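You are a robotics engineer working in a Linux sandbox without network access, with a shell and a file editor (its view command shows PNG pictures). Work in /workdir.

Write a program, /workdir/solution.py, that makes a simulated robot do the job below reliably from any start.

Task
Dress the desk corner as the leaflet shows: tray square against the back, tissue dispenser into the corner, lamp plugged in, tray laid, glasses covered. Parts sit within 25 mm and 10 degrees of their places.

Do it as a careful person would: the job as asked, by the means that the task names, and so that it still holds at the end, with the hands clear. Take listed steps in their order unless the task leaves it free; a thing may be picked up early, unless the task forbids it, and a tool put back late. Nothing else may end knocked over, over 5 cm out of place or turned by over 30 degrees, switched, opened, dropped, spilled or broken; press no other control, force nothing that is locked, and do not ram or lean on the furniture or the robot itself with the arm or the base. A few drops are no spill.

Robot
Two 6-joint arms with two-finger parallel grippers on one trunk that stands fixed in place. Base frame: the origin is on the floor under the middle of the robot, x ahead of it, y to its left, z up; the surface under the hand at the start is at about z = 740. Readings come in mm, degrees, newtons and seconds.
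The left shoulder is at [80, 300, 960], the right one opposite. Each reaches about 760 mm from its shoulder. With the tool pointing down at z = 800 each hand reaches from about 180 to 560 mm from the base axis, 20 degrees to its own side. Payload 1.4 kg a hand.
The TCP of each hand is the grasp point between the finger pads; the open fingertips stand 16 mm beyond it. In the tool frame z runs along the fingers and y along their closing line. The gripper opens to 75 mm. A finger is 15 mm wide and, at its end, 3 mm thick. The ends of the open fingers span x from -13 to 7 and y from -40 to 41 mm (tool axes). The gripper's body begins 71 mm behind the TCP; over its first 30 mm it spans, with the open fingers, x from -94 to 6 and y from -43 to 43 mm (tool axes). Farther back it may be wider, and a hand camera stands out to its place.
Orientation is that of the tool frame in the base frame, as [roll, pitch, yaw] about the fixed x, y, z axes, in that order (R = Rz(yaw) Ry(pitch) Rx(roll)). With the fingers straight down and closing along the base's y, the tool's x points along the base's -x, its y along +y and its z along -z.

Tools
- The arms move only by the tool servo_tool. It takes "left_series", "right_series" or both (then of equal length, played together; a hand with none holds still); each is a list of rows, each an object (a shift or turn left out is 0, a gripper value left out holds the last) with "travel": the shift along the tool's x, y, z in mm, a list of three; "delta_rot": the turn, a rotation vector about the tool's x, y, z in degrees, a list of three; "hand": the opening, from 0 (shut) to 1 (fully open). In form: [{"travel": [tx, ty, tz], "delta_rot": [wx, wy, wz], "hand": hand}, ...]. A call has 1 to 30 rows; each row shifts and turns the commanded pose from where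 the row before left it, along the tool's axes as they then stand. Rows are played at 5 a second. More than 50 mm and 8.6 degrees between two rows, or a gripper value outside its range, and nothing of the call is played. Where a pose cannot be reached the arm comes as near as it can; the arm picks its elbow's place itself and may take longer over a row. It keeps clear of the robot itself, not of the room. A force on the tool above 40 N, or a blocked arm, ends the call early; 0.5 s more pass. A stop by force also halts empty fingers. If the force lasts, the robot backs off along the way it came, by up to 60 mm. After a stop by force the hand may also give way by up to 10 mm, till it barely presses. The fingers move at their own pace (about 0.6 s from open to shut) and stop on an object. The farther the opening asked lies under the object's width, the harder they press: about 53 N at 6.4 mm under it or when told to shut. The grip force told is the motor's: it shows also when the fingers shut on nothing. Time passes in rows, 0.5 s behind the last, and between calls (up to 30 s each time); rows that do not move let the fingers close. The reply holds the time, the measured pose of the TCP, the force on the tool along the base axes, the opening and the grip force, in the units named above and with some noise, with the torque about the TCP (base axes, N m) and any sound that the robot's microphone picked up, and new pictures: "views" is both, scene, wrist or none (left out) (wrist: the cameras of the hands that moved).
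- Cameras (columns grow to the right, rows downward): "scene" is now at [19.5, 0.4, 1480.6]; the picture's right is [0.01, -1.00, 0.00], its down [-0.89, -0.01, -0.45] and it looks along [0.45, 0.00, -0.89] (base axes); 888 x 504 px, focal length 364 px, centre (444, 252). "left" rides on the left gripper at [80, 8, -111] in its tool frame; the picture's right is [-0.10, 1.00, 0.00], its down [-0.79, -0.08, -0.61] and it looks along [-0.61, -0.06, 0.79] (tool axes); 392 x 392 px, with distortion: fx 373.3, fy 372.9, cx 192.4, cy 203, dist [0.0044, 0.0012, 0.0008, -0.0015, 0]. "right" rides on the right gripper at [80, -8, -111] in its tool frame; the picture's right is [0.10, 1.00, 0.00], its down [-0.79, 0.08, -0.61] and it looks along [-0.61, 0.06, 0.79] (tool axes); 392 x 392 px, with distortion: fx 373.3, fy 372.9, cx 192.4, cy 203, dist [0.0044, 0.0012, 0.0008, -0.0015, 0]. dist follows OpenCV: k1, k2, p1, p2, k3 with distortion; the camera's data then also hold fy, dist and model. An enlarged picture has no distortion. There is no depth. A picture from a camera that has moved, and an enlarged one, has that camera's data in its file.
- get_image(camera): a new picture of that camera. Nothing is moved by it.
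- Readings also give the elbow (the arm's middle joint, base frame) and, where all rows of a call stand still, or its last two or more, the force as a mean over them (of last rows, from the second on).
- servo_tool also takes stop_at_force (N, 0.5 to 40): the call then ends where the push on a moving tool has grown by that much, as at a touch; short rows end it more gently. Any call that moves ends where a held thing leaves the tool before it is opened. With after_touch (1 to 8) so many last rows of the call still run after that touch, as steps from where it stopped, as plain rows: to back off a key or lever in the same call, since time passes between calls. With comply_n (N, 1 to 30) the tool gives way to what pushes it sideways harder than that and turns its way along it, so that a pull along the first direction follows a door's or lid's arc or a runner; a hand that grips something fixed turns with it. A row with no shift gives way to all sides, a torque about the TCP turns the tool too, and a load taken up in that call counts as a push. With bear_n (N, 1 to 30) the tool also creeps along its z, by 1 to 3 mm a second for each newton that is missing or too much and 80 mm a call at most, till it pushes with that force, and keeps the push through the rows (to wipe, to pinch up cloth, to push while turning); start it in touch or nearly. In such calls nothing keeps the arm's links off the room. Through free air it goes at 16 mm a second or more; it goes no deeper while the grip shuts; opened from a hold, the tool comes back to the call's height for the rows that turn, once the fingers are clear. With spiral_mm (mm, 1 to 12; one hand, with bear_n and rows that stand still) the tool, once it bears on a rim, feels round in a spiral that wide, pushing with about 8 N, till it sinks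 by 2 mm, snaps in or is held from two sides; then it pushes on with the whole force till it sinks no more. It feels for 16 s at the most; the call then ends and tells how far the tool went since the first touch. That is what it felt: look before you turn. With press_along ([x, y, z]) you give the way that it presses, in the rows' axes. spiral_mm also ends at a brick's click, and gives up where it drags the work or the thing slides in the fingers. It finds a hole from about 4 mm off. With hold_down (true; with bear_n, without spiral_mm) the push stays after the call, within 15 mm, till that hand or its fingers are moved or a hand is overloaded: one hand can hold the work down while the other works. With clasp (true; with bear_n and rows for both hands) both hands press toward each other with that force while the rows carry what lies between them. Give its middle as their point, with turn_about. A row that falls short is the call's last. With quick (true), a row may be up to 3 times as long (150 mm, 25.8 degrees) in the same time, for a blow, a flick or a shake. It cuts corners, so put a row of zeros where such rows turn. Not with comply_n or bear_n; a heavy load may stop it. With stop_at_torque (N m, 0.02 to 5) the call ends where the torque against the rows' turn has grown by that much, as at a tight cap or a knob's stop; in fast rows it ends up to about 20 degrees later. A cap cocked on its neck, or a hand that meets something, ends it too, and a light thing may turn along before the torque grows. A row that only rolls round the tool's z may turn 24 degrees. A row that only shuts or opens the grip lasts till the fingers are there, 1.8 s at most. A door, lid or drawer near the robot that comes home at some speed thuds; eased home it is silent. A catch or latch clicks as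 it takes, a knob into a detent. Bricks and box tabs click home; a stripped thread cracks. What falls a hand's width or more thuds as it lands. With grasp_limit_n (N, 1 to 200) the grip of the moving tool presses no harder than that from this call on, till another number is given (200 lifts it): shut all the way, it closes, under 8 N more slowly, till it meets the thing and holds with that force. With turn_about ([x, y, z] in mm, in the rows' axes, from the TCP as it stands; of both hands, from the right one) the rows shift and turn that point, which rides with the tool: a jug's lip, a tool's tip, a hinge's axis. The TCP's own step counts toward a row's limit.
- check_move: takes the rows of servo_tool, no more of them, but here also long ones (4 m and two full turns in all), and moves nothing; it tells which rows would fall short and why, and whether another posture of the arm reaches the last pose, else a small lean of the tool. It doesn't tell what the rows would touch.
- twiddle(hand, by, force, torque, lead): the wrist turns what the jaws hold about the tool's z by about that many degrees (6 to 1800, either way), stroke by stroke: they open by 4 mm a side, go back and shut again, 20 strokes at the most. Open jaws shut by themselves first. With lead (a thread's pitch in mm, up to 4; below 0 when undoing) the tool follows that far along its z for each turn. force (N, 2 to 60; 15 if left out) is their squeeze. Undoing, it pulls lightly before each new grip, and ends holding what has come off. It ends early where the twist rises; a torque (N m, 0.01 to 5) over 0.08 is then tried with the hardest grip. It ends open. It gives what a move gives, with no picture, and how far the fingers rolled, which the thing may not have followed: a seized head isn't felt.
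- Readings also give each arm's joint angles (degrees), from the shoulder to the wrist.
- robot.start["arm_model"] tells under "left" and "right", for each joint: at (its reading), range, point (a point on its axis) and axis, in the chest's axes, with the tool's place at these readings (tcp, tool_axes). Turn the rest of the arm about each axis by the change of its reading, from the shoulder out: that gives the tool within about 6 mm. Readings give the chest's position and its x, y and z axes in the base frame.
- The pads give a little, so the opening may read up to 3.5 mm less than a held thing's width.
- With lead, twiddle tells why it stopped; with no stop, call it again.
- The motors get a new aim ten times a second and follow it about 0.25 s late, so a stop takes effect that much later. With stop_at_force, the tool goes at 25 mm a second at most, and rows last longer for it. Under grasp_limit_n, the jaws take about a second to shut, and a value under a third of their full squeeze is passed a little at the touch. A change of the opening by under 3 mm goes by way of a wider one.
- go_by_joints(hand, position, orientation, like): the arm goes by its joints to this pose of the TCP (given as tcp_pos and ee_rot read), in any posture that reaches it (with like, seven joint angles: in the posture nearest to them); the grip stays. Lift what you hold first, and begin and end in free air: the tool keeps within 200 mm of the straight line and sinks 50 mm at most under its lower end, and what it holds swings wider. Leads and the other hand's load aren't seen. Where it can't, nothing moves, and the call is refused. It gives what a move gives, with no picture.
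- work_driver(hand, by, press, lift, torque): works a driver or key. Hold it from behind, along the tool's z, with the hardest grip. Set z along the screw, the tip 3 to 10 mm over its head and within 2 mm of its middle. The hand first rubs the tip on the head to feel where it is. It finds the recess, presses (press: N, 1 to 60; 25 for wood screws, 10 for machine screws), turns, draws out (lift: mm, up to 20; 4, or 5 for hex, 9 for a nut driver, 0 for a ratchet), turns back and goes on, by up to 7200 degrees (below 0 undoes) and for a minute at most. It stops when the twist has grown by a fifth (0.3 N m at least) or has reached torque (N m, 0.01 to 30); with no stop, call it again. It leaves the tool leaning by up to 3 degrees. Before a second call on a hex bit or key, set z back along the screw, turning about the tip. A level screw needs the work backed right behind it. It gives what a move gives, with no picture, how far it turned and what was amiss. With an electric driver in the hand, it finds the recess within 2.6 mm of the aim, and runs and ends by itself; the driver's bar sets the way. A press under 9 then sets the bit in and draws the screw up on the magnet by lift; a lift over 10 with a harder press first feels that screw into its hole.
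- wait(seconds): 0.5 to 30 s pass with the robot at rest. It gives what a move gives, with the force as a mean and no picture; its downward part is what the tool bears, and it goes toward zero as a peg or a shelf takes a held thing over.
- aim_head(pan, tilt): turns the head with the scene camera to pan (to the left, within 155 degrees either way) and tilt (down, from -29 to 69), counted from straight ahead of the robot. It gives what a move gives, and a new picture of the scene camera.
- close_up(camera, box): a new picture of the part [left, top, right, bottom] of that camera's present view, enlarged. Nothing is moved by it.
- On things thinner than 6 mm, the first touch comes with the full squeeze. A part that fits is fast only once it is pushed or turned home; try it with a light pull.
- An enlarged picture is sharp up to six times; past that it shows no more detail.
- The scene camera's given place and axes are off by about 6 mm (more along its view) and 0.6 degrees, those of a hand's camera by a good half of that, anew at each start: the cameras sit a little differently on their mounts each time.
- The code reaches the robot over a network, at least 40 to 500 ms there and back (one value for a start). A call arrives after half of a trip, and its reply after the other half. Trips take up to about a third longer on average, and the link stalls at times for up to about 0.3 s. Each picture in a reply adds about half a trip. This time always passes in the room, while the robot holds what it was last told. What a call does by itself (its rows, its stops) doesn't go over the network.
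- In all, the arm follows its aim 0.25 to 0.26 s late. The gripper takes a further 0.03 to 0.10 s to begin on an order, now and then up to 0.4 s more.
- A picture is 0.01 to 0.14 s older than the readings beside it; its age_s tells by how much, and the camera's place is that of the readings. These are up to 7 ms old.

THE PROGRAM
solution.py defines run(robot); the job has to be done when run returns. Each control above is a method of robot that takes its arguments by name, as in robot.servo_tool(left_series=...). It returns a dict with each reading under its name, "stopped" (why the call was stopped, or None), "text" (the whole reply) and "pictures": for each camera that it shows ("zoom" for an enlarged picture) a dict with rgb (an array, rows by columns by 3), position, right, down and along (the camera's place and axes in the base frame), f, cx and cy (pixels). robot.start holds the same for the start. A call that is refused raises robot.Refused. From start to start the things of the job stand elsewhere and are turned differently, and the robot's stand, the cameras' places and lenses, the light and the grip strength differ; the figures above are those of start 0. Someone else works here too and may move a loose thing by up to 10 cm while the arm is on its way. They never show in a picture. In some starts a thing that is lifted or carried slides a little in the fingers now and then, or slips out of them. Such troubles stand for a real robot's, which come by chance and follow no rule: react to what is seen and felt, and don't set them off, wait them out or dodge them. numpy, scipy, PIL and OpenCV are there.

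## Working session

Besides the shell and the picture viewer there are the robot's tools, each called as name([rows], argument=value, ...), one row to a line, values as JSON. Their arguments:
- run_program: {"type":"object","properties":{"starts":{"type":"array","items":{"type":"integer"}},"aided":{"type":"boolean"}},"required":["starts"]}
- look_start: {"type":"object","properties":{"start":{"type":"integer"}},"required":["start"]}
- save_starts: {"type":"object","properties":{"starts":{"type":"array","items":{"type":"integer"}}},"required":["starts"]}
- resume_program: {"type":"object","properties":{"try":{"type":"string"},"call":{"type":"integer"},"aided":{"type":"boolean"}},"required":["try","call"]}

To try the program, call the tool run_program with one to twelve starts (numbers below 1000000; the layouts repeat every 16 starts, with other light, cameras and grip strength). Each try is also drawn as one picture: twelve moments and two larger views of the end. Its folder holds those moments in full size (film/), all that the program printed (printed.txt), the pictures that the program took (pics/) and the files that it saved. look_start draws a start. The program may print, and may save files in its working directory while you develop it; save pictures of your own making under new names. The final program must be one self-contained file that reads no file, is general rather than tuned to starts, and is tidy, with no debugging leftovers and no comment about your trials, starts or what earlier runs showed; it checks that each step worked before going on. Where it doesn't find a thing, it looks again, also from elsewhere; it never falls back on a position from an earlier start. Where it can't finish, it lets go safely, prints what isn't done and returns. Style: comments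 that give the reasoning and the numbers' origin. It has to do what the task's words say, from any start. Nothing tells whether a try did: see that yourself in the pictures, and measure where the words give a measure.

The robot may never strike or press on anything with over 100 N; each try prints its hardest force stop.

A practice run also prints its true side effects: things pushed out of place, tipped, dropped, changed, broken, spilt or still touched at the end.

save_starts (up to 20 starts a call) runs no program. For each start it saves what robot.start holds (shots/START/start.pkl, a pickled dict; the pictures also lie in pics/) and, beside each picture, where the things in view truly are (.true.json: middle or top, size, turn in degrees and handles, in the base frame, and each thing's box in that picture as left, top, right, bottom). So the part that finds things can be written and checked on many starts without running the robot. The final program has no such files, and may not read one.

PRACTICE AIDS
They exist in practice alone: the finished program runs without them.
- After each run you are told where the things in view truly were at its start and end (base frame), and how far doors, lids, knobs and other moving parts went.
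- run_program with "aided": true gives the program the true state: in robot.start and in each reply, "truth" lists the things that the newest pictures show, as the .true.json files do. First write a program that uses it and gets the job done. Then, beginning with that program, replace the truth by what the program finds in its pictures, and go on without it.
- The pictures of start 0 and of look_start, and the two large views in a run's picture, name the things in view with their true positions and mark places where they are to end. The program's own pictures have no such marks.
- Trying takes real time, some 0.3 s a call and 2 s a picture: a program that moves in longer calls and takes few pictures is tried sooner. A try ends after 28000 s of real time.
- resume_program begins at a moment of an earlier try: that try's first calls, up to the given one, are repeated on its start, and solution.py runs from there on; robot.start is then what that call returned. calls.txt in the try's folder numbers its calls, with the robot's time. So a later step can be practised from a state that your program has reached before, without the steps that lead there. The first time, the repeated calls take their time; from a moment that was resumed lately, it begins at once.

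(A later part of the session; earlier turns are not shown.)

View /workdir/tmp/m0.png

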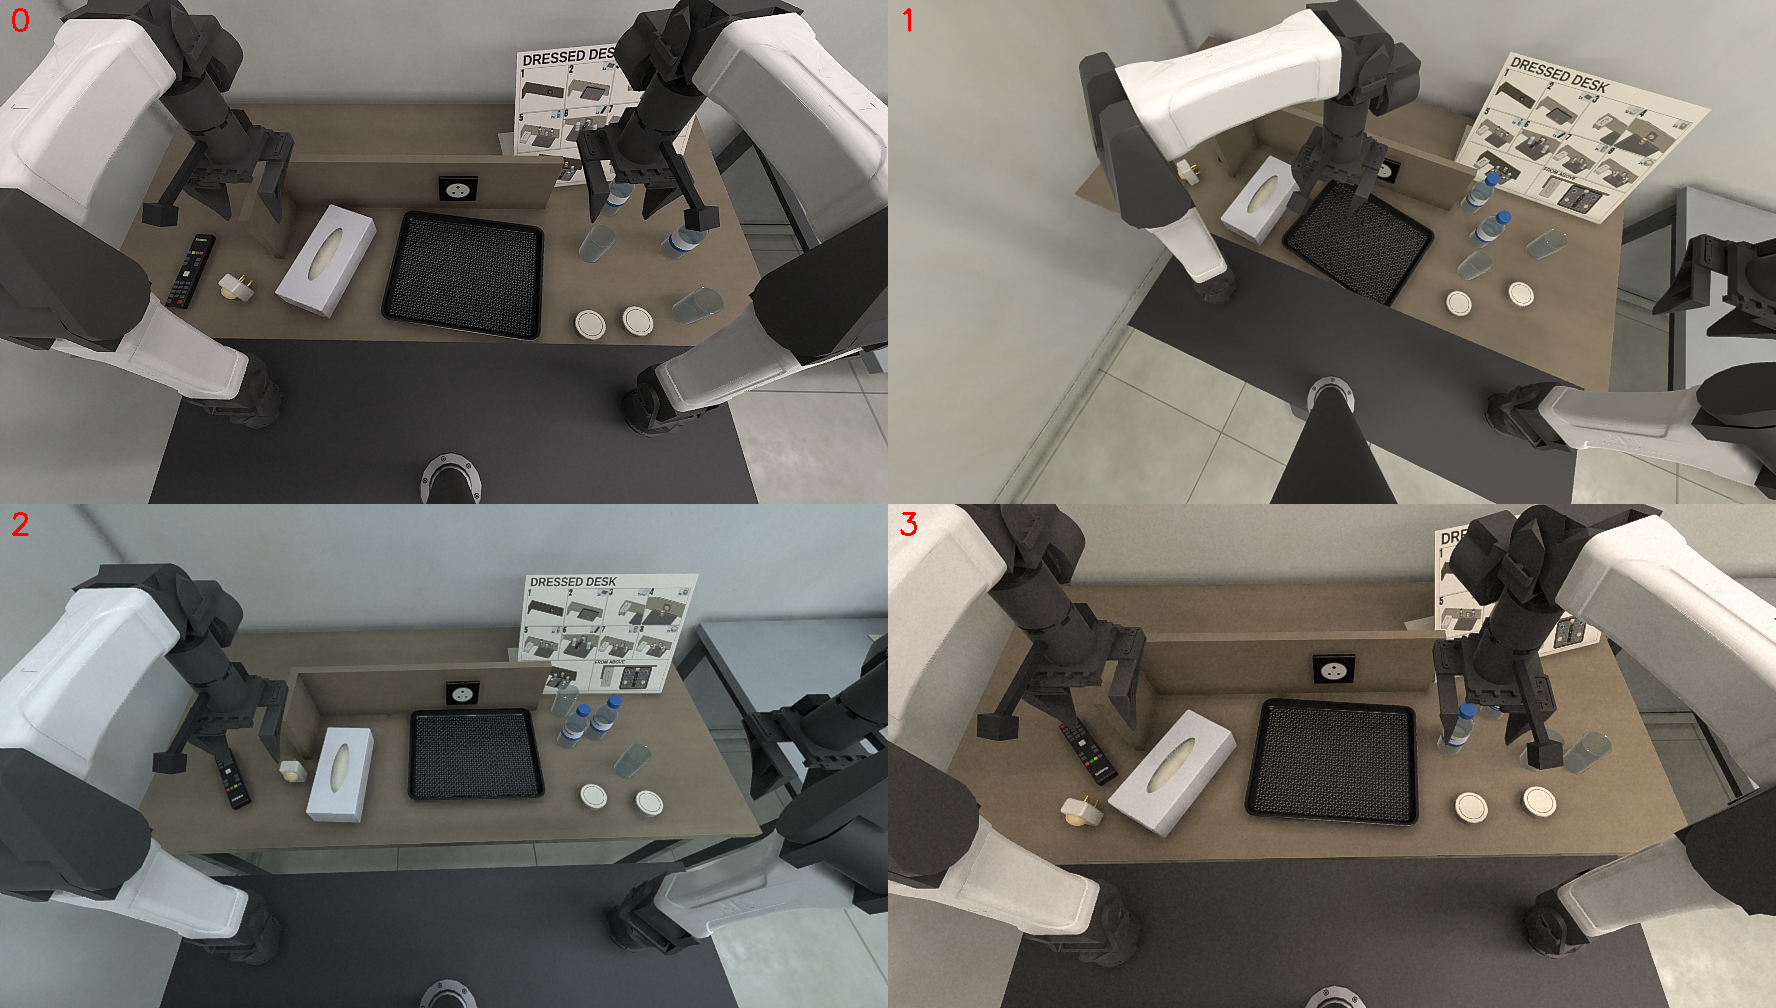

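View /workdir/tmp/m1.png

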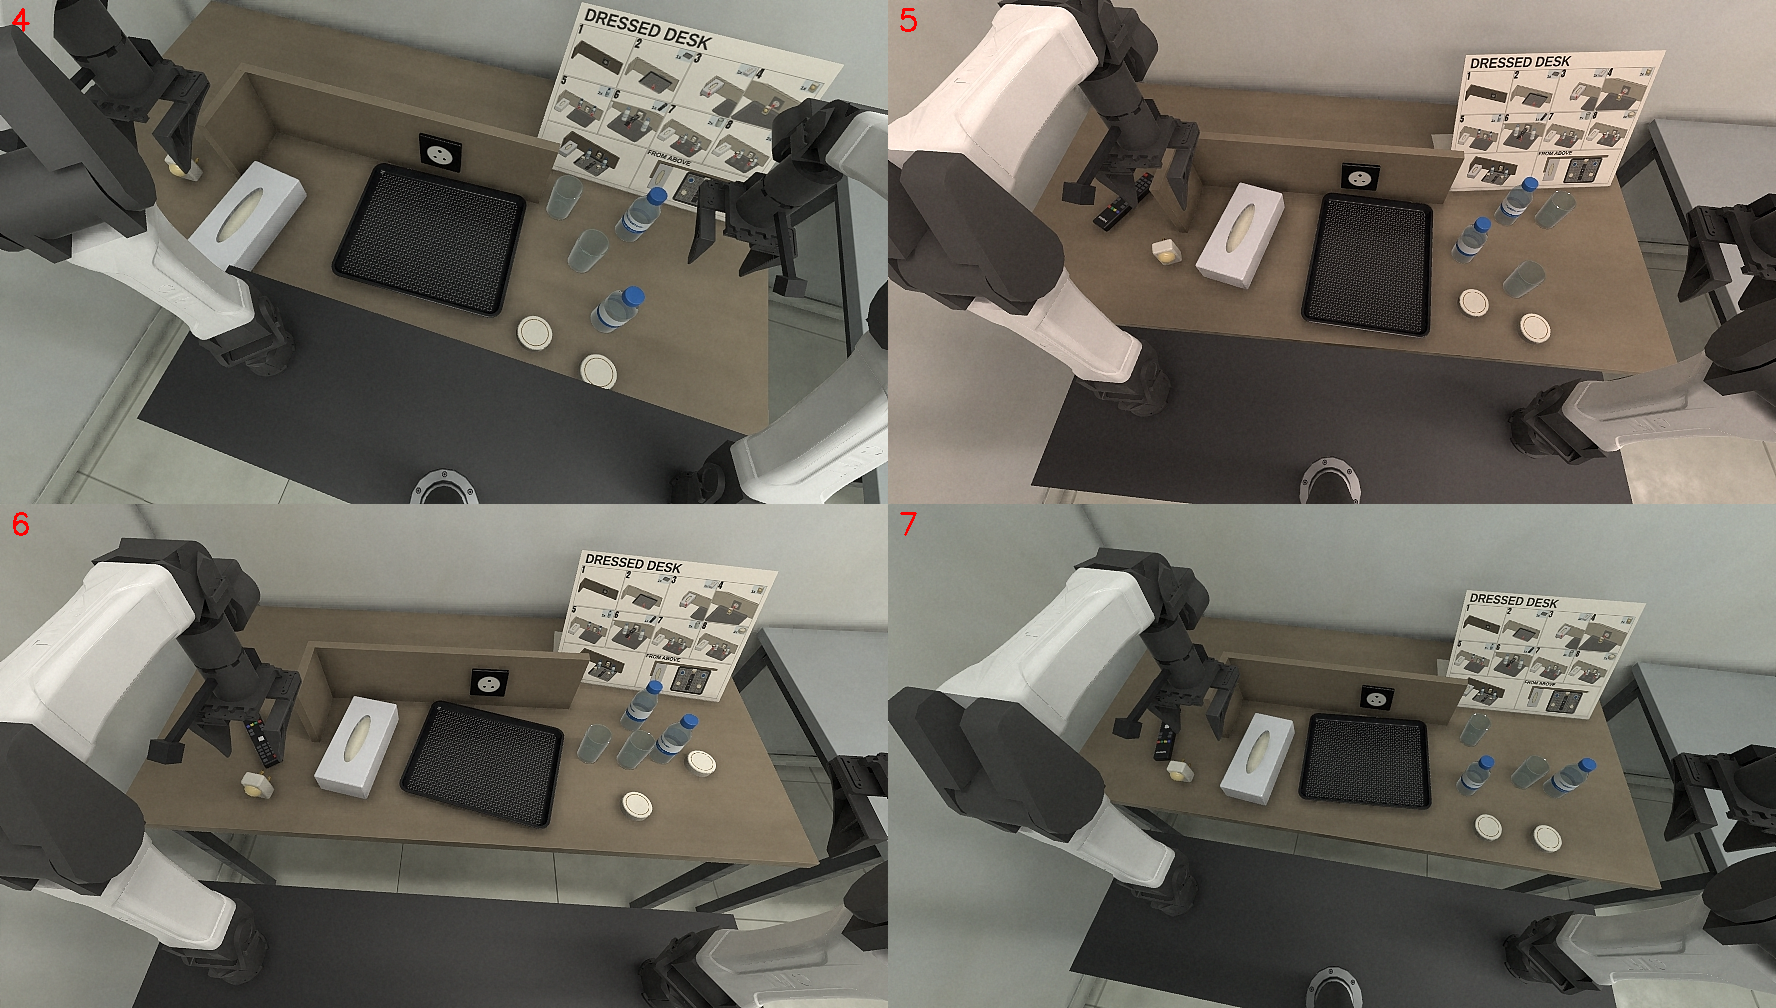

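```bash
cd /workdir; cat > solution.py <<'E'
import numpy as np
def run(robot):
    p=robot.start['pictures']['scene']
    b=[600,40,830,230]
    z=robot.close_up(camera='scene',box=b)
    print(z['text'],{k:v for k,v in z['pictures']['zoom'].items() if k!='rgb'})
    b=[560,45,830,230]
    l,t,r_,bt=b
    w=r_-l;h=bt-t
    for j in range(2):
        for i in range(2):
            z=robot.close_up(camera='scene',box=[int(l+i*w*.42),int(t+j*h*.42),int(l+i*w*.42+w*.58),int(t+j*h*.42+h*.58)])
            print({k:(v if k!='rgb' else v.shape) for k,v in z['pictures']['zoom'].items()})
    z=robot.close_up(camera='scene',box=[640,160,740,225])
    print({k:(v if k!='rgb' else v.shape) for k,v in z['pictures']['zoom'].items()})
    z=robot.close_up(camera='scene',box=[270,140,330,200])
    print({k:(v if k!='rgb' else v.shape) for k,v in z['pictures']['zoom'].items()})
    z=robot.close_up(camera='scene',box=[470,140,530,200])
    z=robot.close_up(camera='scene',box=[540,160,700,330])
E
```

```text
(no output)
```

run_program(starts=[1], aided=true)

```text
start 1: the program ran to its end; ended at 1 s after 9 calls; force stops 0; side effects: none; picture: runs/004_start1/film.png
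truly, at the start (base frame, mm): guest tray middle [329.0, 82.0, 749.0], turned 77.0 degrees; tissue dispenser middle [328.0, 354.0, 769.0], turned 174.0 degrees; mini water bottle middle [546.0, -167.0, 808.0], turned -162.0 degrees; small tumbler middle [484.0, -360.0, 781.0], turned -23.0 degrees; glass cover middle [264.0, -205.0, 748.0], turned 120.0 degrees; mini water bottle middle [456.0, -213.0, 808.0], turned 37.0 degrees; small tumbler middle [358.0, -207.0, 781.0], turned -69.0 degrees; glass cover middle [347.0, -339.0, 748.0], turned 10.0 degrees; plug-in lamp middle [321.0, 588.0, 771.0], turned -122.0 degrees
truly, at the end (base frame, mm): guest tray middle [329.0, 82.0, 749.0], turned 77.0 degrees; tissue dispenser middle [328.0, 354.0, 769.0], turned 174.0 degrees; mini water bottle middle [546.0, -167.0, 808.0], turned -162.0 degrees; small tumbler middle [484.0, -360.0, 781.0], turned -23.0 degrees; glass cover middle [264.0, -205.0, 748.0], turned 120.0 degrees; mini water bottle middle [456.0, -213.0, 808.0], turned 37.0 degrees; small tumbler middle [358.0, -207.0, 781.0], turned -69.0 degrees; glass cover middle [347.0, -339.0, 748.0], turned 10.0 degrees; plug-in lamp middle [321.0, 588.0, 771.0], turned -122.0 degrees
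2.65 times; it has an f, cx and cy of its own {'position': array([   7.4,   22.8, 1474.7]), 'right': array([ 0.393 , -0.9195,  0.    ]), 'down': array([-0.857 , -0.3663, -0.3624]), 'along': array([ 0.3332,  0.1424, -0.932 ]), 'f': 803.9, 'cx': -274.9, 'cy': 562.4, 'age_s': 0.045}
{'position': array([   7.4,   22.8, 1474.7]), 'right': array([ 0.393 , -0.9195,  0.    ]), 'down': array([-0.857 , -0.3663, -0.3624]), 'along': array([ 0.3332,  0.1424, -0.932 ]), 'f': 1427.6, 'cx': -469.8, 'cy': 975.0, 'age_s': 0.052, 'rgb': (504, 888, 3)}
{'position': array([   7.4,   22.8, 1474.7]), 'right': array([ 0.393 , -0.9195,  0.    ]), 'down': array([-0.857 , -0.3663, -0.3624]), 'along': array([ 0.3332,  0.1424, -0.932 ]), 'f': 1427.6, 'cx': -1004.4, 'cy': 975.0, 'age_s': 0.035, 'rgb': (504, 888, 3)}
{'position': array([   7.4,   22.8, 1474.7]), 'right': array([ 0.393 , -0.9195,  0.    ]), 'down': array([-0.857 , -0.3663, -0.3624]), 'along': array([ 0.3332,  0.1424, -0.932 ]), 'f': 1414.3, 'cx': -461.3, 'cy': 606.7, 'age_s': 0.042, 'rgb': (504, 888, 3)}
{'position': array([   7.4,   22.8, 1474.7]), 'right': array([ 0.393 , -0.9195,  0.    ]), 'down': array([-0.857 , -0.3663, -0.3624]), 'along': array([ 0.3332,  0.1424, -0.932 ]), 'f': 1414.3, 'cx': -991.0, 'cy': 606.7, 'age_s': 0.025, 'rgb': (504, 888, 3)}
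{'position': array([   7.4,   22.8, 1474.7]), 'right': array([ 0.393 , -0.9195,  0.    ]), 'down': array([-0.857 , -0.3663, -0.3624]), 'along': array([ 0.3332,  0.1424, -0.932 ]), 'f': 2350.0, 'cx': -1463.4, 'cy': 713.4, 'age_s': 0.031, 'rgb': (504, 888, 3)}
{'position': array([   7.4,   22.8, 1474.7]), 'right': array([ 0.393 , -0.9195,  0.    ]), 'down': array([-0.857 , -0.3663, -0.3624]), 'along': array([ 0.3332,  0.1424, -0.932 ]), 'f': 2545.8, 'cx': 1653.6, 'cy': 940.8, 'age_s': 0.038, 'rgb': (504, 888, 3)}
```

```bash
cd /workdir; ls runs/004_start1/pics; cat runs/004_start1/calls.txt
```

```text
000_left.json
000_left.png
000_right.json
000_right.png
000_scene.json
000_scene.png
001_zoom.json
001_zoom.png
002_zoom.json
002_zoom.png
003_zoom.json
003_zoom.png
004_zoom.json
004_zoom.png
005_zoom.json
005_zoom.png
006_zoom.json
006_zoom.png
007_zoom.json
007_zoom.png
008_zoom.json
008_zoom.png
009_zoom.json
009_zoom.png
1 0.1 s close_up
2 0.2 s close_up
3 0.4 s close_up
4 0.5 s close_up
5 0.7 s close_up
6 0.8 s close_up
7 0.9 s close_up
8 1.1 s close_up
9 1.2 s close_up
```

View /workdir/runs/004_start1/film.png

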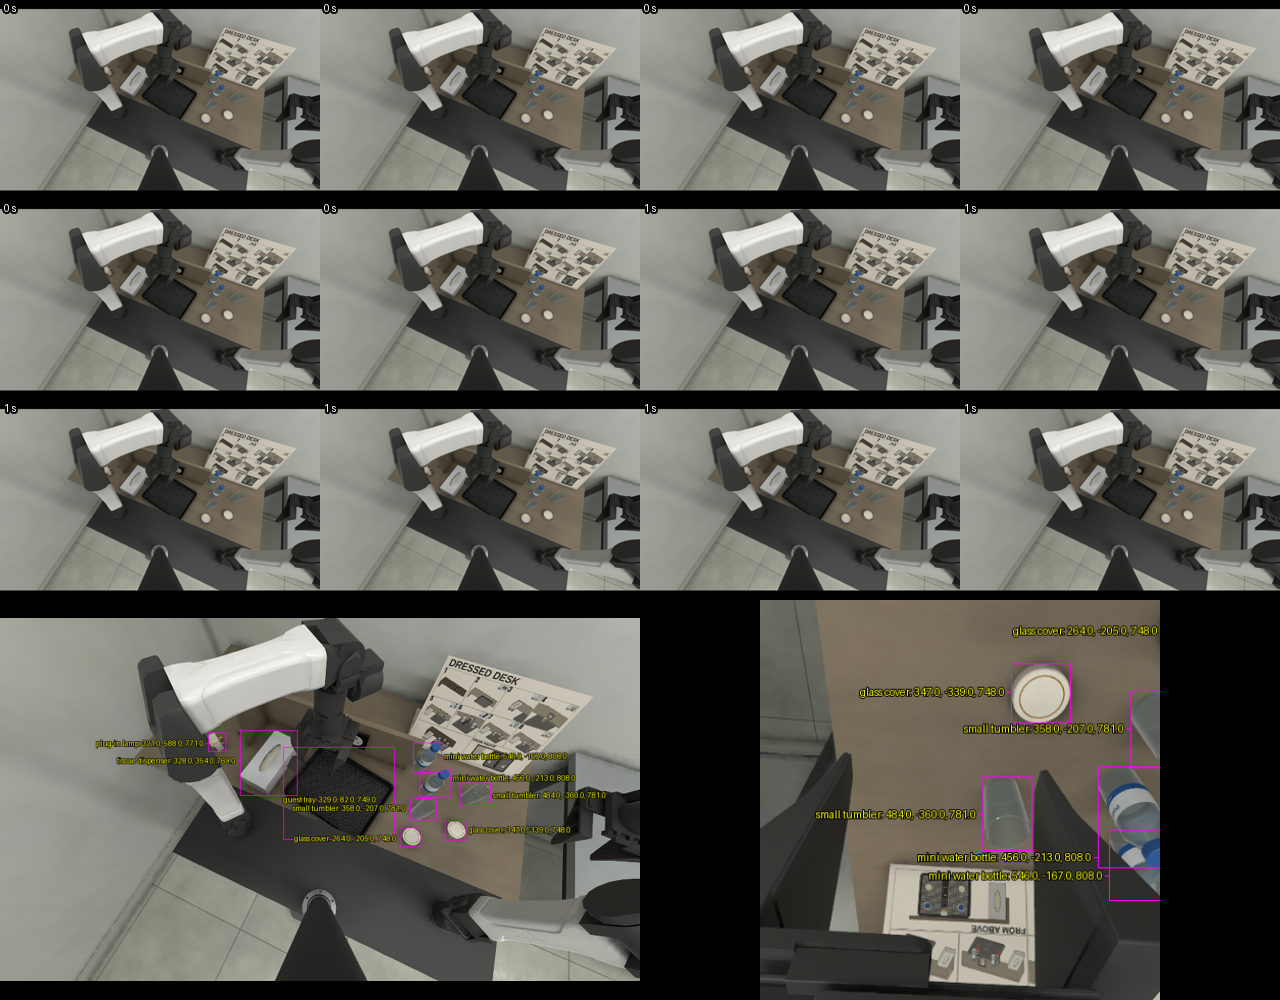

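```bash
cd /workdir; python3 -c "
import cv2,numpy as np
I=[cv2.imread(f'runs/004_start1/pics/00{i}_zoom.png') for i in range(1,10)]
cv2.imwrite('tmp/a.png',np.vstack([np.hstack(I[1:3]),np.hstack(I[3:5])]))
cv2.imwrite('tmp/b.png',np.vstack([np.hstack(I[5:7]),np.hstack(I[7:9])]))
"
```

```text
(no output)
```

View /workdir/tmp/a.png

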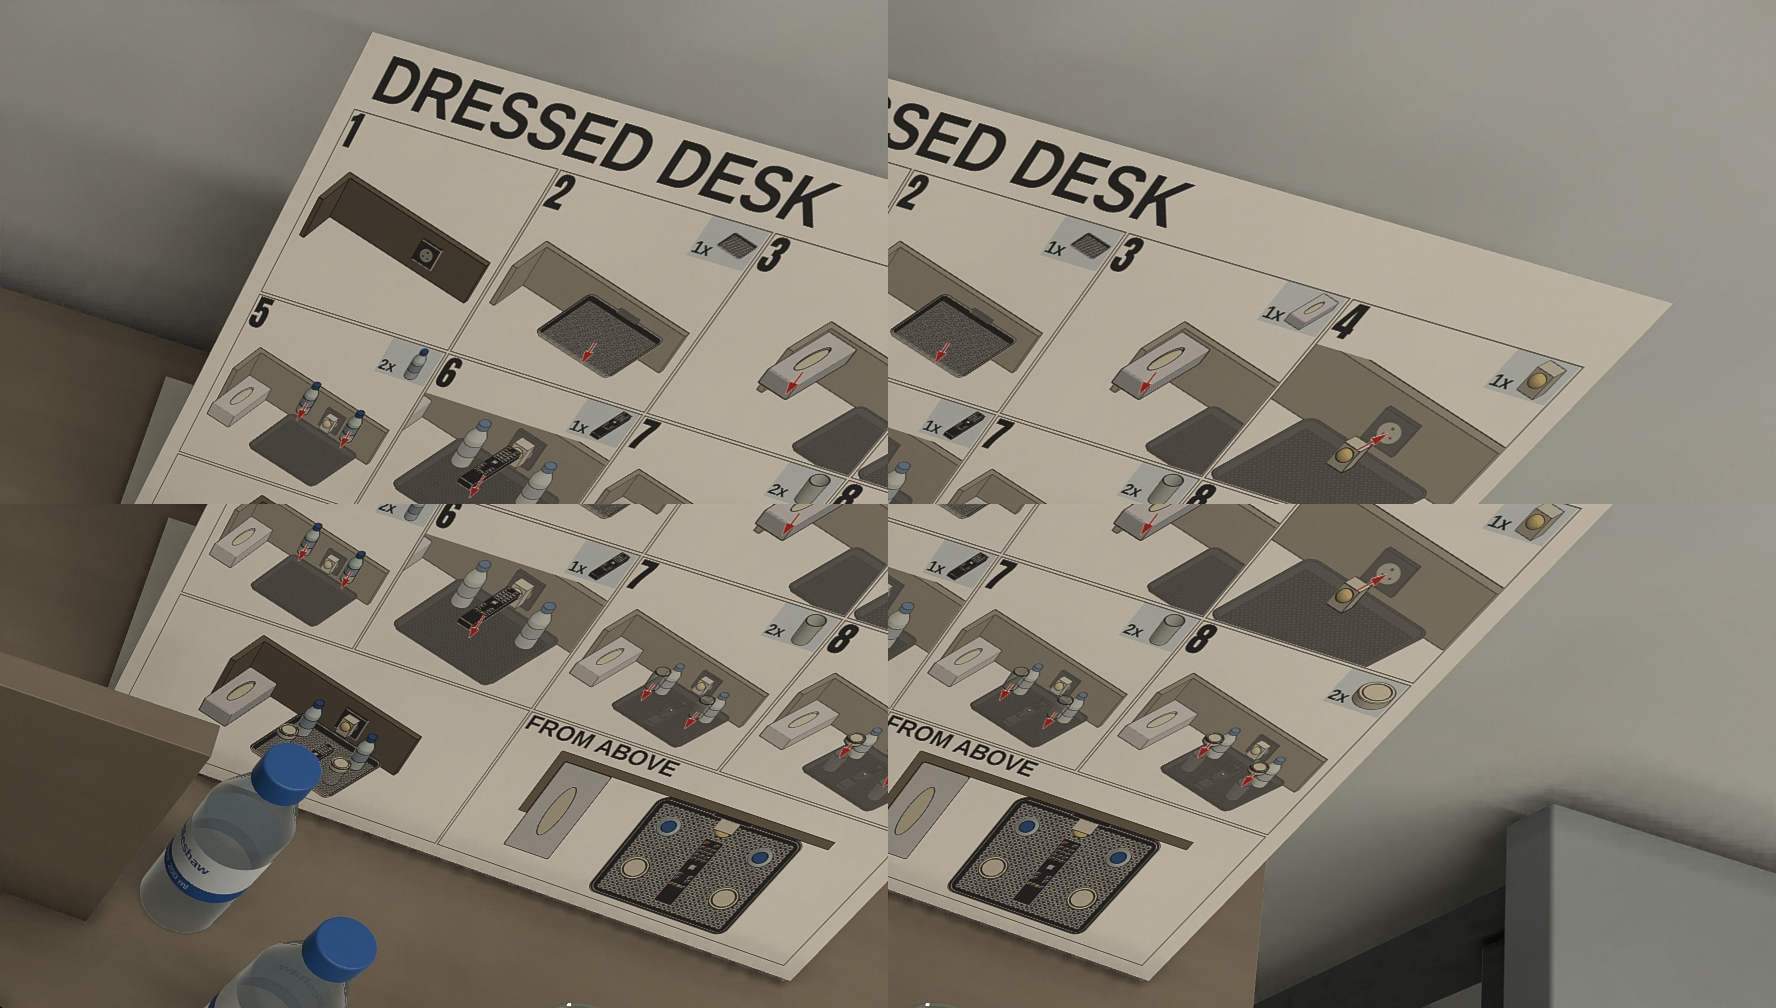

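View /workdir/tmp/b.png

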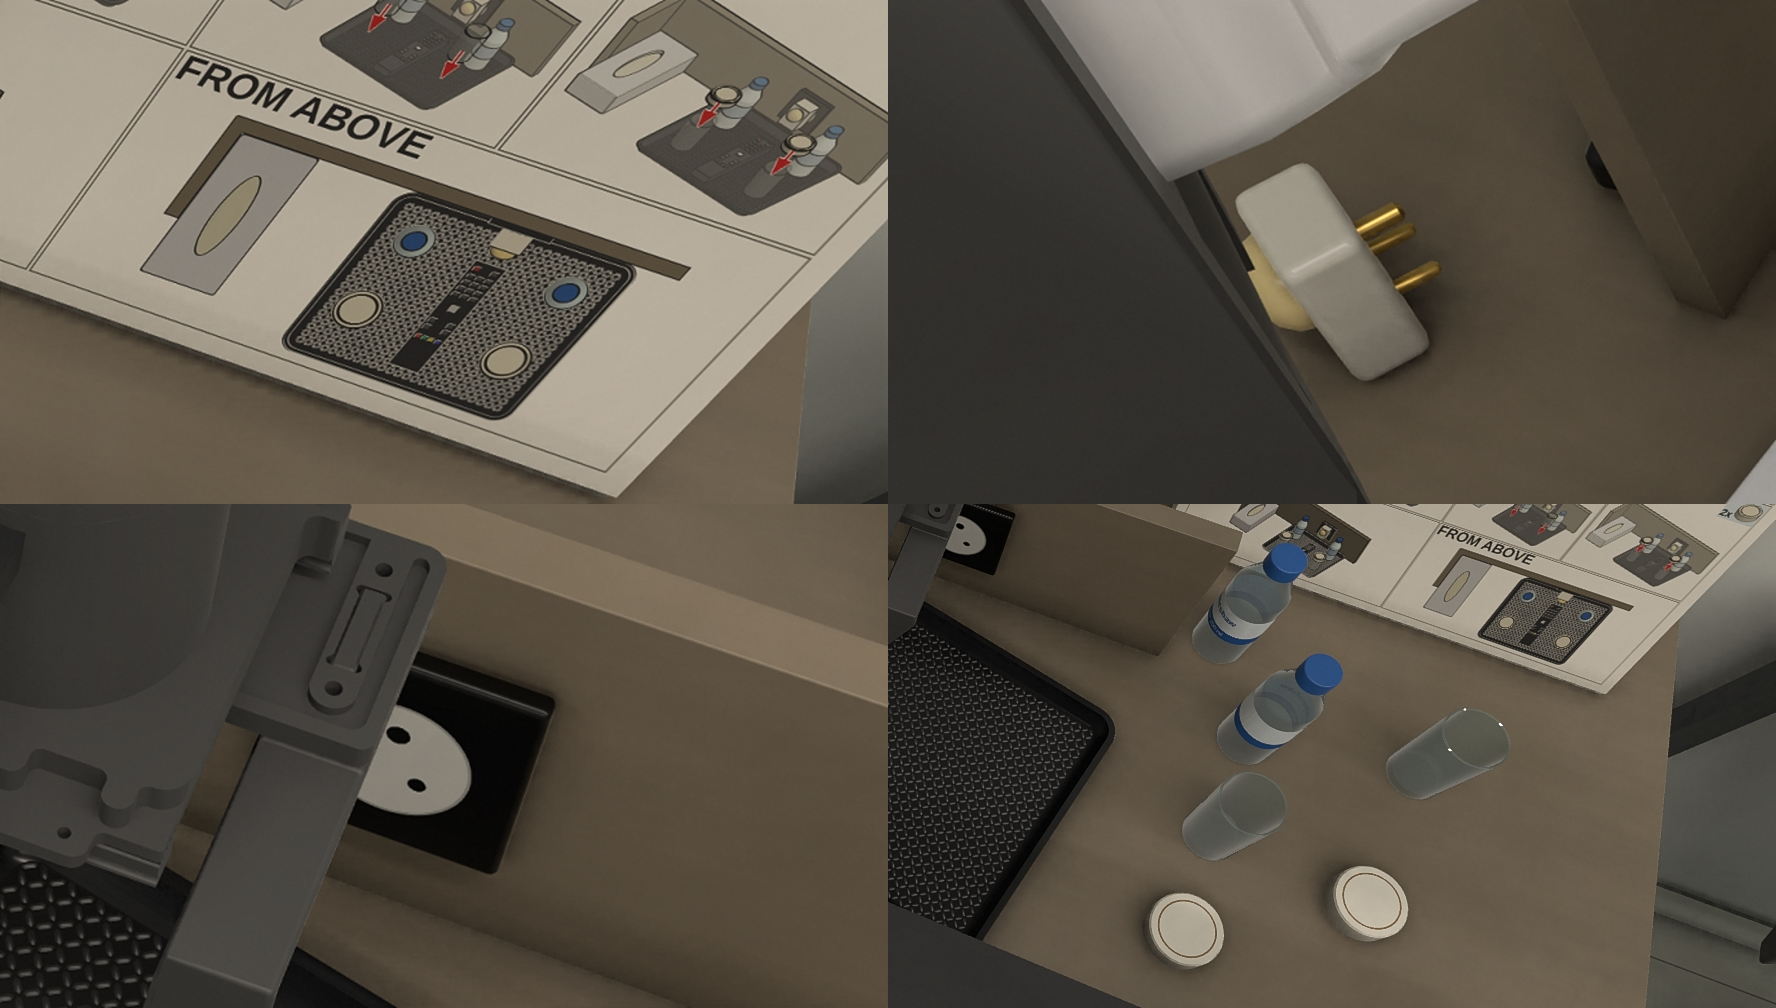

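View /workdir/tmp/m2.png

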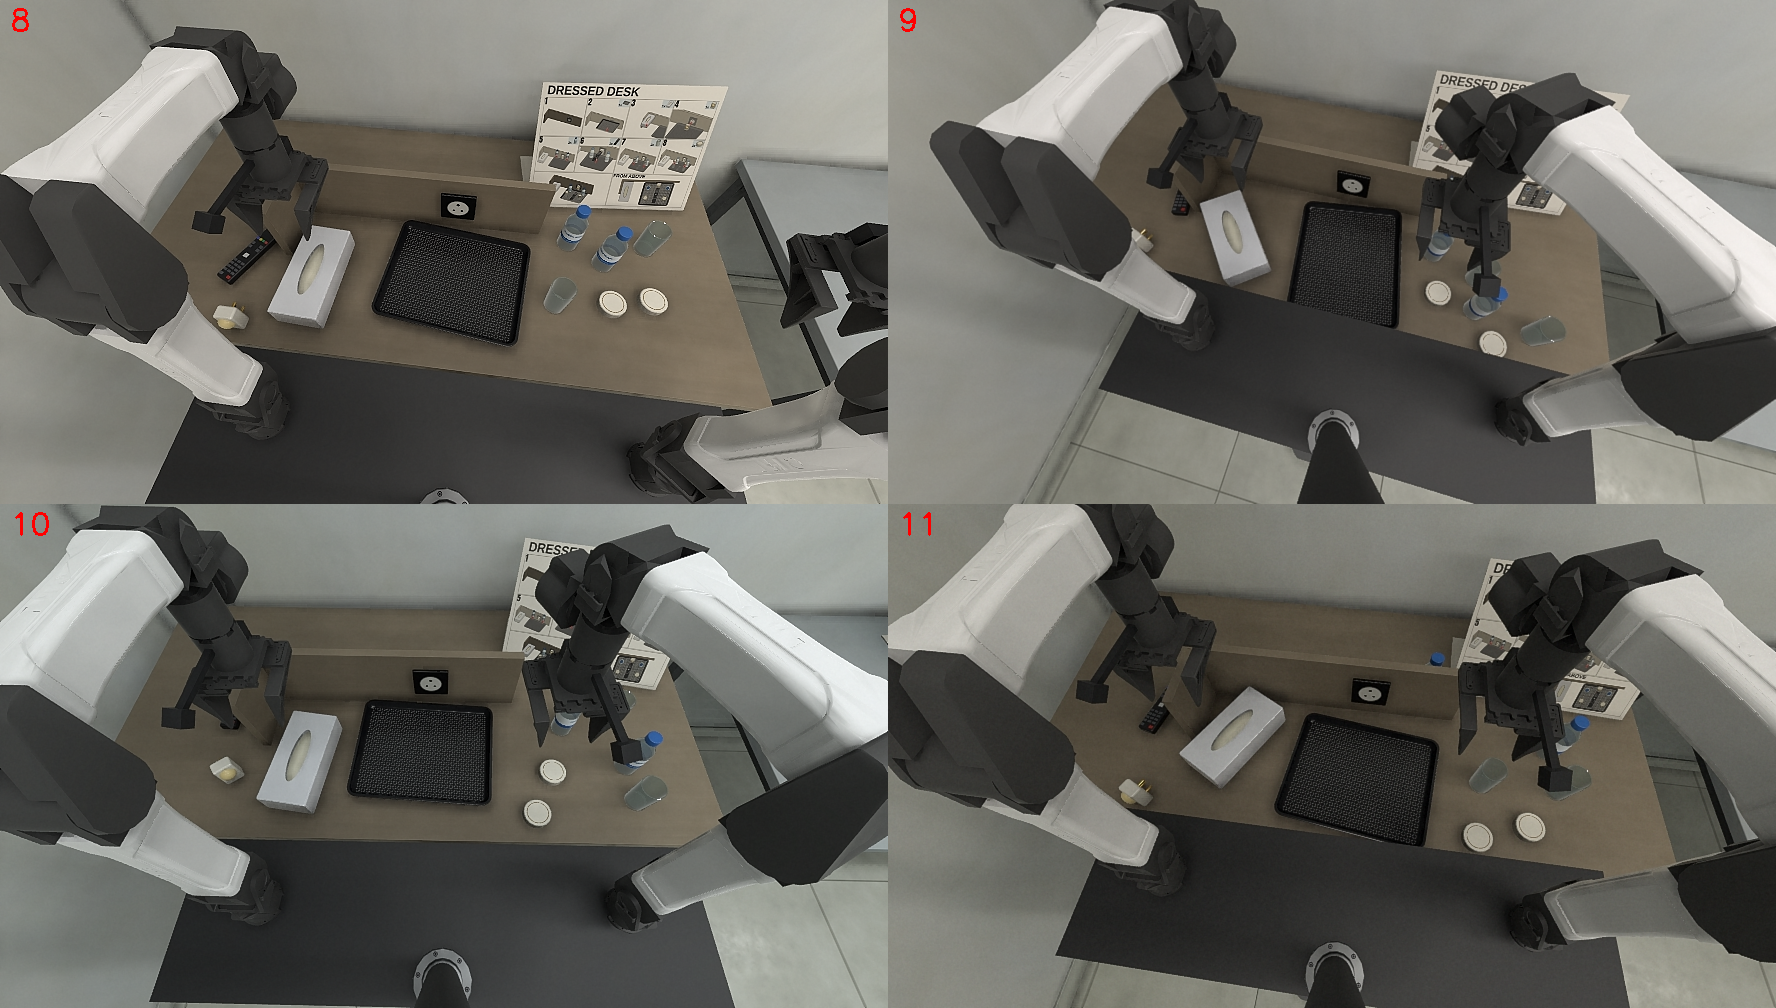

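View /workdir/tmp/m3.png

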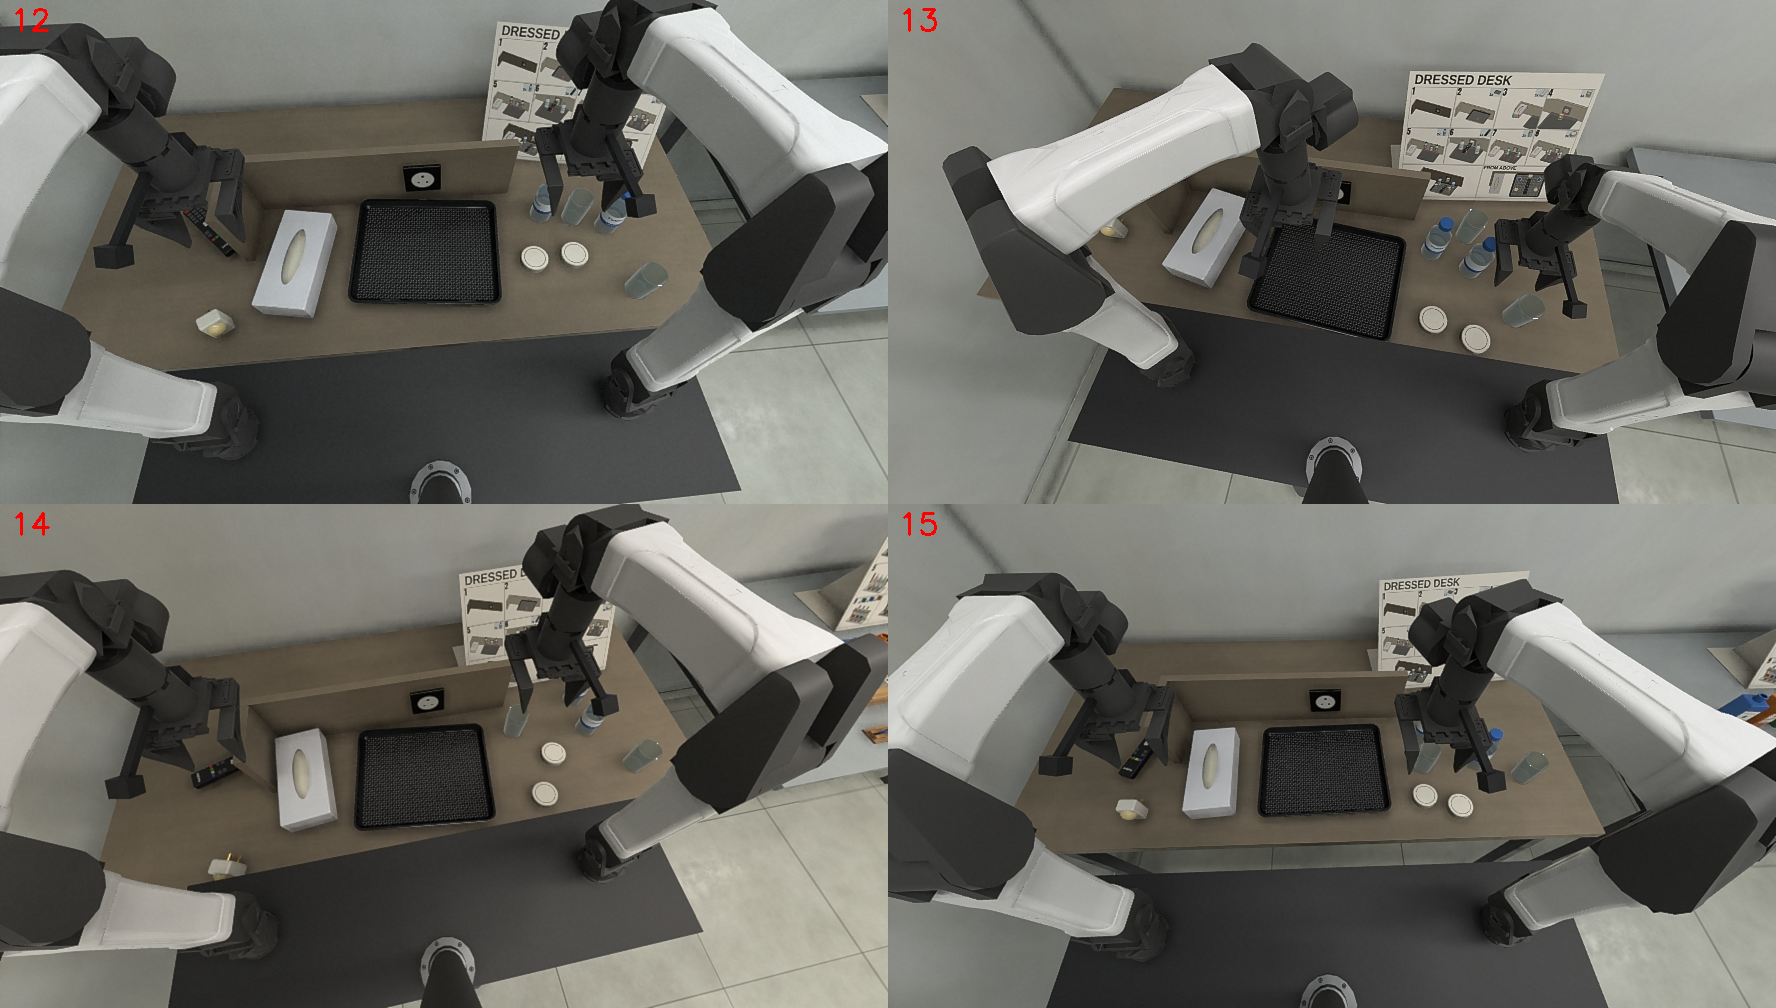

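```bash
python3 -c "
import cv2,scipy,numpy,PIL;print(cv2.__version__,scipy.__version__,numpy.__version__,PIL.__version__)
try:
    import matplotlib; print('mpl')
except Exception as e: print(e)
print(hasattr(cv2,'SIFT_create'))"
```

```text
4.12.0 1.16.1 2.3.5 12.3.0
No module named 'matplotlib'
True
```

```bash
cd /workdir; df -h . | tail -1; mkdir -p src; cat > tmp/kin0.py <<'E'
import pickle, numpy as np
from scipy.spatial.transform import Rotation as Ro
from scipy.optimize import least_squares
def fk(side,q,p):
    L1,a,b,L3,ox,oz,oy=p
    s=1 if side=='left' else -1
    q1,q2,_,q3,q4,q5,q6=np.radians(q)
    Rz=Ro.from_euler('z',-s*q1).as_matrix()
    Ry=lambda t:Ro.from_euler('y',t).as_matrix()
    P=np.array([20,0,0])+Ry(q2)@[0,0,L1]+Ry(q2+q3)@[-b,0,a]+Ry(q2+q3+q4)@[0,0,L3]
    R=Ry(q2+q3+q4)@Ro.from_euler('x',-s*(q5-np.pi/2)).as_matrix()@Ro.from_euler('z',-s*q6).as_matrix()
    return np.array([60,300*s,960])+Rz@(P+R@[ox,oy,oz]),Rz@R
D=[]
for s in range(16):
    d=pickle.load(open(f'shots/{s}/start.pkl','rb'))
    for side in('left','right'):
        m=d['arm_model'][side]
        D.append((side,m['at'],np.array(m['tcp'])+[0,0,960],np.array(m['tool_axes']).T,d[side+'_tcp_pos'],d[side+'_ee_rot']))
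f=lambda p:np.concatenate([fk(a,q,p)[0]-t for a,q,t,R,_,_ in D])
p0=[264,245,60,73.8,43.5,166.5,0]
print(np.abs(f(p0)).max())
for a,q,t,R,tp,e in D[:10]:
    P,Rm=fk(a,q,p0)
    print(a,(P-t).round(2),(P-tp).round(2),np.degrees(Ro.from_matrix(Rm.T@R).as_rotvec()).round(2),np.degrees(Ro.from_matrix(Rm.T@Ro.from_euler('xyz',e,degrees=True).as_matrix()).as_rotvec()).round(2))
for s in range(16):
    d=pickle.load(open(f'shots/{s}/start.pkl','rb'))
    for side in('left','right'):
        p=d['pictures'][side]; R=Ro.from_euler('xyz',d[side+'_ee_rot'],degrees=True).as_matrix()
        if s<5: print(s,side,(R.T@(p['position']-d[side+'_tcp_pos'])).round(1),(R.T@p['along']).round(3),(R.T@p['right']).round(3),p['f'],p['fy'],p['cx'],p['cy'],p['dist'])
E
python3 tmp/kin0.py
```

```text
/dev/vda        252G  1.4G   80G   2% /
0.5655137904116714
left [ 0.44 -0.04 -0.02] [ 0.44  0.16 -0.02] [-0.   -0.01 -0.  ] [0.02 0.   0.05]
right [ 0.47 -0.04  0.02] [0.77 0.16 0.02] [-0.  0.  0.] [-0.01 -0.02  0.01]
left [ 0.56  0.03 -0.06] [ 0.46 -0.07 -0.06] [ 0.   -0.01  0.01] [-0.03 -0.04  0.06]
right [ 0.51 -0.03  0.03] [0.61 0.07 0.03] [ 0. -0. -0.] [-0.05  0.02  0.03]
left [ 0.57  0.02 -0.02] [ 0.67 -0.08 -0.12] [-0.    0.01  0.  ] [ 0.03 -0.02  0.01]
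right [0.48 0.03 0.02] [ 0.58 -0.07 -0.08] [0. 0. 0.] [-0.04 -0.04  0.06]
left [ 0.47 -0.03  0.06] [ 0.37  0.07 -0.04] [0.   0.01 0.  ] [0.   0.05 0.01]
right [ 0.47 -0.   -0.01] [ 0.57  0.1  -0.01] [-0.   -0.01  0.  ] [-0.04 -0.   -0.03]
left [0.54 0.04 0.04] [ 0.44  0.14 -0.16] [0.   0.01 0.01] [ 0.01  0.02 -0.01]
right [ 0.51  0.03 -0.01] [0.31 0.03 0.19] [-0.    0.    0.01] [ 0.04 -0.01  0.04]
0 left [  79.8    7.8 -110.7] [-0.61  -0.059  0.791] [-0.097  0.995 -0.   ] 373.3 372.9 192.4 203.0 [ 0.0044  0.0012  0.0008 -0.0015  0.    ]
0 right [  80.    -7.8 -110.5] [-0.609  0.059  0.791] [0.097 0.995 0.001] 373.3 372.9 192.4 203.0 [ 0.0044  0.0012  0.0008 -0.0015  0.    ]
1 left [  79.9    7.1 -110.8] [-0.609 -0.06   0.791] [-0.097  0.995  0.   ] 373.3 372.9 192.4 203.0 [ 0.0044  0.0012  0.0008 -0.0015  0.    ]
1 right [  80.6   -7.9 -110.3] [-0.61   0.059  0.791] [0.097 0.995 0.   ] 373.3 372.9 192.4 203.0 [ 0.0044  0.0012  0.0008 -0.0015  0.    ]
2 left [  79.9    8.3 -110.7] [-0.61  -0.058  0.79 ] [-0.097  0.995 -0.001] 373.3 372.9 192.4 203.0 [ 0.0044  0.0012  0.0008 -0.0015  0.    ]
2 right [  80.4   -8.2 -110.5] [-0.61  0.06  0.79] [0.099 0.995 0.   ] 373.3 372.9 192.4 203.0 [ 0.0044  0.0012  0.0008 -0.0015  0.    ]
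3 left [  80.5    8.5 -110.8] [-0.61 -0.06  0.79] [-0.098  0.995 -0.   ] 373.3 372.9 192.4 203.0 [ 0.0044  0.0012  0.0008 -0.0015  0.    ]
3 right [  80.1   -7.7 -110.4] [-0.609  0.059  0.791] [0.097 0.995 0.   ] 373.3 372.9 192.4 203.0 [ 0.0044  0.0012  0.0008 -0.0015  0.    ]
4 left [  80.6    7.3 -110.4] [-0.609 -0.059  0.791] [-0.098  0.995 -0.001] 373.3 372.9 192.4 203.0 [ 0.0044  0.0012  0.0008 -0.0015  0.    ]
4 right [  80.7   -7.8 -110.8] [-0.608  0.061  0.791] [ 0.098  0.995 -0.001] 373.3 372.9 192.4 203.0 [ 0.0044  0.0012  0.0008 -0.0015  0.    ]
```

```bash
cd /workdir; cat > tmp/base0.py <<'E'
import numpy as np, pickle, math
from scipy.spatial.transform import Rotation as Rot
RAD=np.pi/180
SIGN={'left':1,'right':-1}
LIMITS={'left':np.array([[-173,-88,2,-88,-88,-118],[148,118,175,88,88,118]])*RAD,
        'right':np.array([[-148,-88,2,-88,-88,-118],[173,118,175,88,88,118]])*RAD}
def rx(a):
    c,s=math.cos(a),math.sin(a); return np.array([[1,0,0],[0,c,-s],[0,s,c]])
def ry(a):
    c,s=math.cos(a),math.sin(a); return np.array([[c,0,s],[0,1,0],[-s,0,c]])
def rz(a):
    c,s=math.cos(a),math.sin(a); return np.array([[c,-s,0],[s,c,0],[0,0,1]])
def pose(R,p):
    T=np.eye(4);T[:3,:3]=R;T[:3,3]=p;return T
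def fk(side,q):
    a,b,c=q[1],q[1]+q[2],q[1]+q[2]+q[3]
    P=np.array([20,0,0])+ry(a)@[0,0,264]+ry(b)@[-60,0,245]+ry(c)@[0,0,73.8]
    R=ry(c)@rx(q[4])@rz(q[5]); Z=rz(q[0])
    return pose(Z@R,np.array([60,300*SIGN[side],960])+Z@(P+R@[44,0,166.5]))
def ik(side,T):
    R=T[:3,:3]; d=T[:3,3]-R@[44,0,166.5]-[60,300*SIGN[side],960]
    yaw=math.atan2(d[1],d[0]); L=rz(-yaw)@R
    a5=-math.asin(np.clip(L[1,2],-1,1)); phi=math.atan2(L[0,2],L[2,2])%(2*np.pi); a6=math.atan2(L[1,0],L[1,1])
    r=math.hypot(d[0],d[1])-20-73.8*math.sin(phi); h=d[2]-73.8*math.cos(phi)
    l2=math.hypot(245,60); D=math.hypot(r,h)
    c=(D*D-264**2-l2**2)/(2*264*l2)
    if abs(c)>1: return None
    e=math.acos(c); q2=math.atan2(r,h)-math.atan2(l2*math.sin(e),264+l2*c); q3=e+math.atan2(60,245)
    q=np.array([yaw,q2,q3,phi-q2-q3,a5,a6])
    if (q<LIMITS[side][0]).any() or (q>LIMITS[side][1]).any(): return None
    return q
def joints(r,side):
    j=np.array(r[side+'_joint angles'])*RAD; s=SIGN[side]
    return np.array([-s*j[0],j[1],j[3],j[4],-s*(j[5]-np.pi/2),-s*j[6]])
def read(r,side):
    return pose(Rot.from_euler('xyz',r[side+'_ee_rot'],degrees=True).as_matrix(),r[side+'_tcp_pos'])
def tool(p,az=0,lean=0):
    return pose(rz(az*RAD)@ry(np.pi-lean*RAD),p)
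def rows_of(Ts):
    out=[]
    for A,B in zip(Ts,Ts[1:]):
        D=np.linalg.inv(A)@B
        out.append({'travel':D[:3,3].tolist(),'delta_rot':Rot.from_matrix(D[:3,:3]).as_rotvec(degrees=True).tolist()})
    return out
def jpath(side,q0,q1,step=35,turn=7):
    n=1
    while True:
        Ts=[fk(side,q0+(q1-q0)*t) for t in np.linspace(0,1,n+1)]
        rows=rows_of(Ts)
        if all(np.linalg.norm(r['travel'])<step and np.linalg.norm(r['delta_rot'])<turn for r in rows): return Ts
        n+=1
def diff(A,B):
    return (B[:3,3]-A[:3,3]).round(1),Rot.from_matrix(B[:3,:3]@A[:3,:3].T).as_rotvec(degrees=True).round(1)
E
cat tmp/base0.py > solution.py; cat >> solution.py <<'E'
def run(robot):
    r=robot.start
    cmd={s:read(r,s) for s in SIGN}
    for i in range(2):
        r=robot.servo_tool(left_series=[{}]*3)
        print('zero',diff(cmd['left'],read(r,'left')))
    def go(side,q):
        nonlocal r
        Ts=jpath(side,ik(side,cmd[side]) if ik(side,cmd[side]) is not None else joints(r,side),q)
        Ts[0]=cmd[side]
        rows=rows_of(Ts)
        for i in range(0,len(rows),30):
            r=robot.servo_tool(**{side+'_series':rows[i:i+30]})
        cmd[side]=Ts[-1]
        print(side,len(rows),r['time_s'],r['stopped'],diff(cmd[side],read(r,side)),((joints(r,side)-q)/RAD).round(1),r[side+'_wrist_force'])
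    go('left',ik('left',tool([450,300,950],0,20)))
    print(r['text'])
    for i in range(3):
        r=robot.servo_tool(left_series=[{}]*3)
        print('zero',diff(cmd['left'],read(r,'left')),r['left_wrist_force'])
    for i in range(6):
        r=robot.servo_tool(left_series=[{'travel':[0,1,0]}])
        print('y+1',diff(cmd['left'],read(r,'left')),r['left_wrist_force'])
    cmd['left']=cmd['left']@pose(np.eye(3),[0,6,0])
    for T in [tool([650,300,950],0,45),tool([450,100,950],-30,10),tool([300,300,950],0,0),tool([450,300,950],0,20)]:
        go('left',ik('left',T))
    go('left',np.array([90,-10,95,80,0,0])*RAD)
    go('right',np.array([-90,-10,95,80,0,0])*RAD)
    r=robot.aim_head(pan=0,tilt=60)
    c=robot.check_move(left_series=[{'travel':[0,0,500]}])
    print(c)
E
```

```text
(no output)
```

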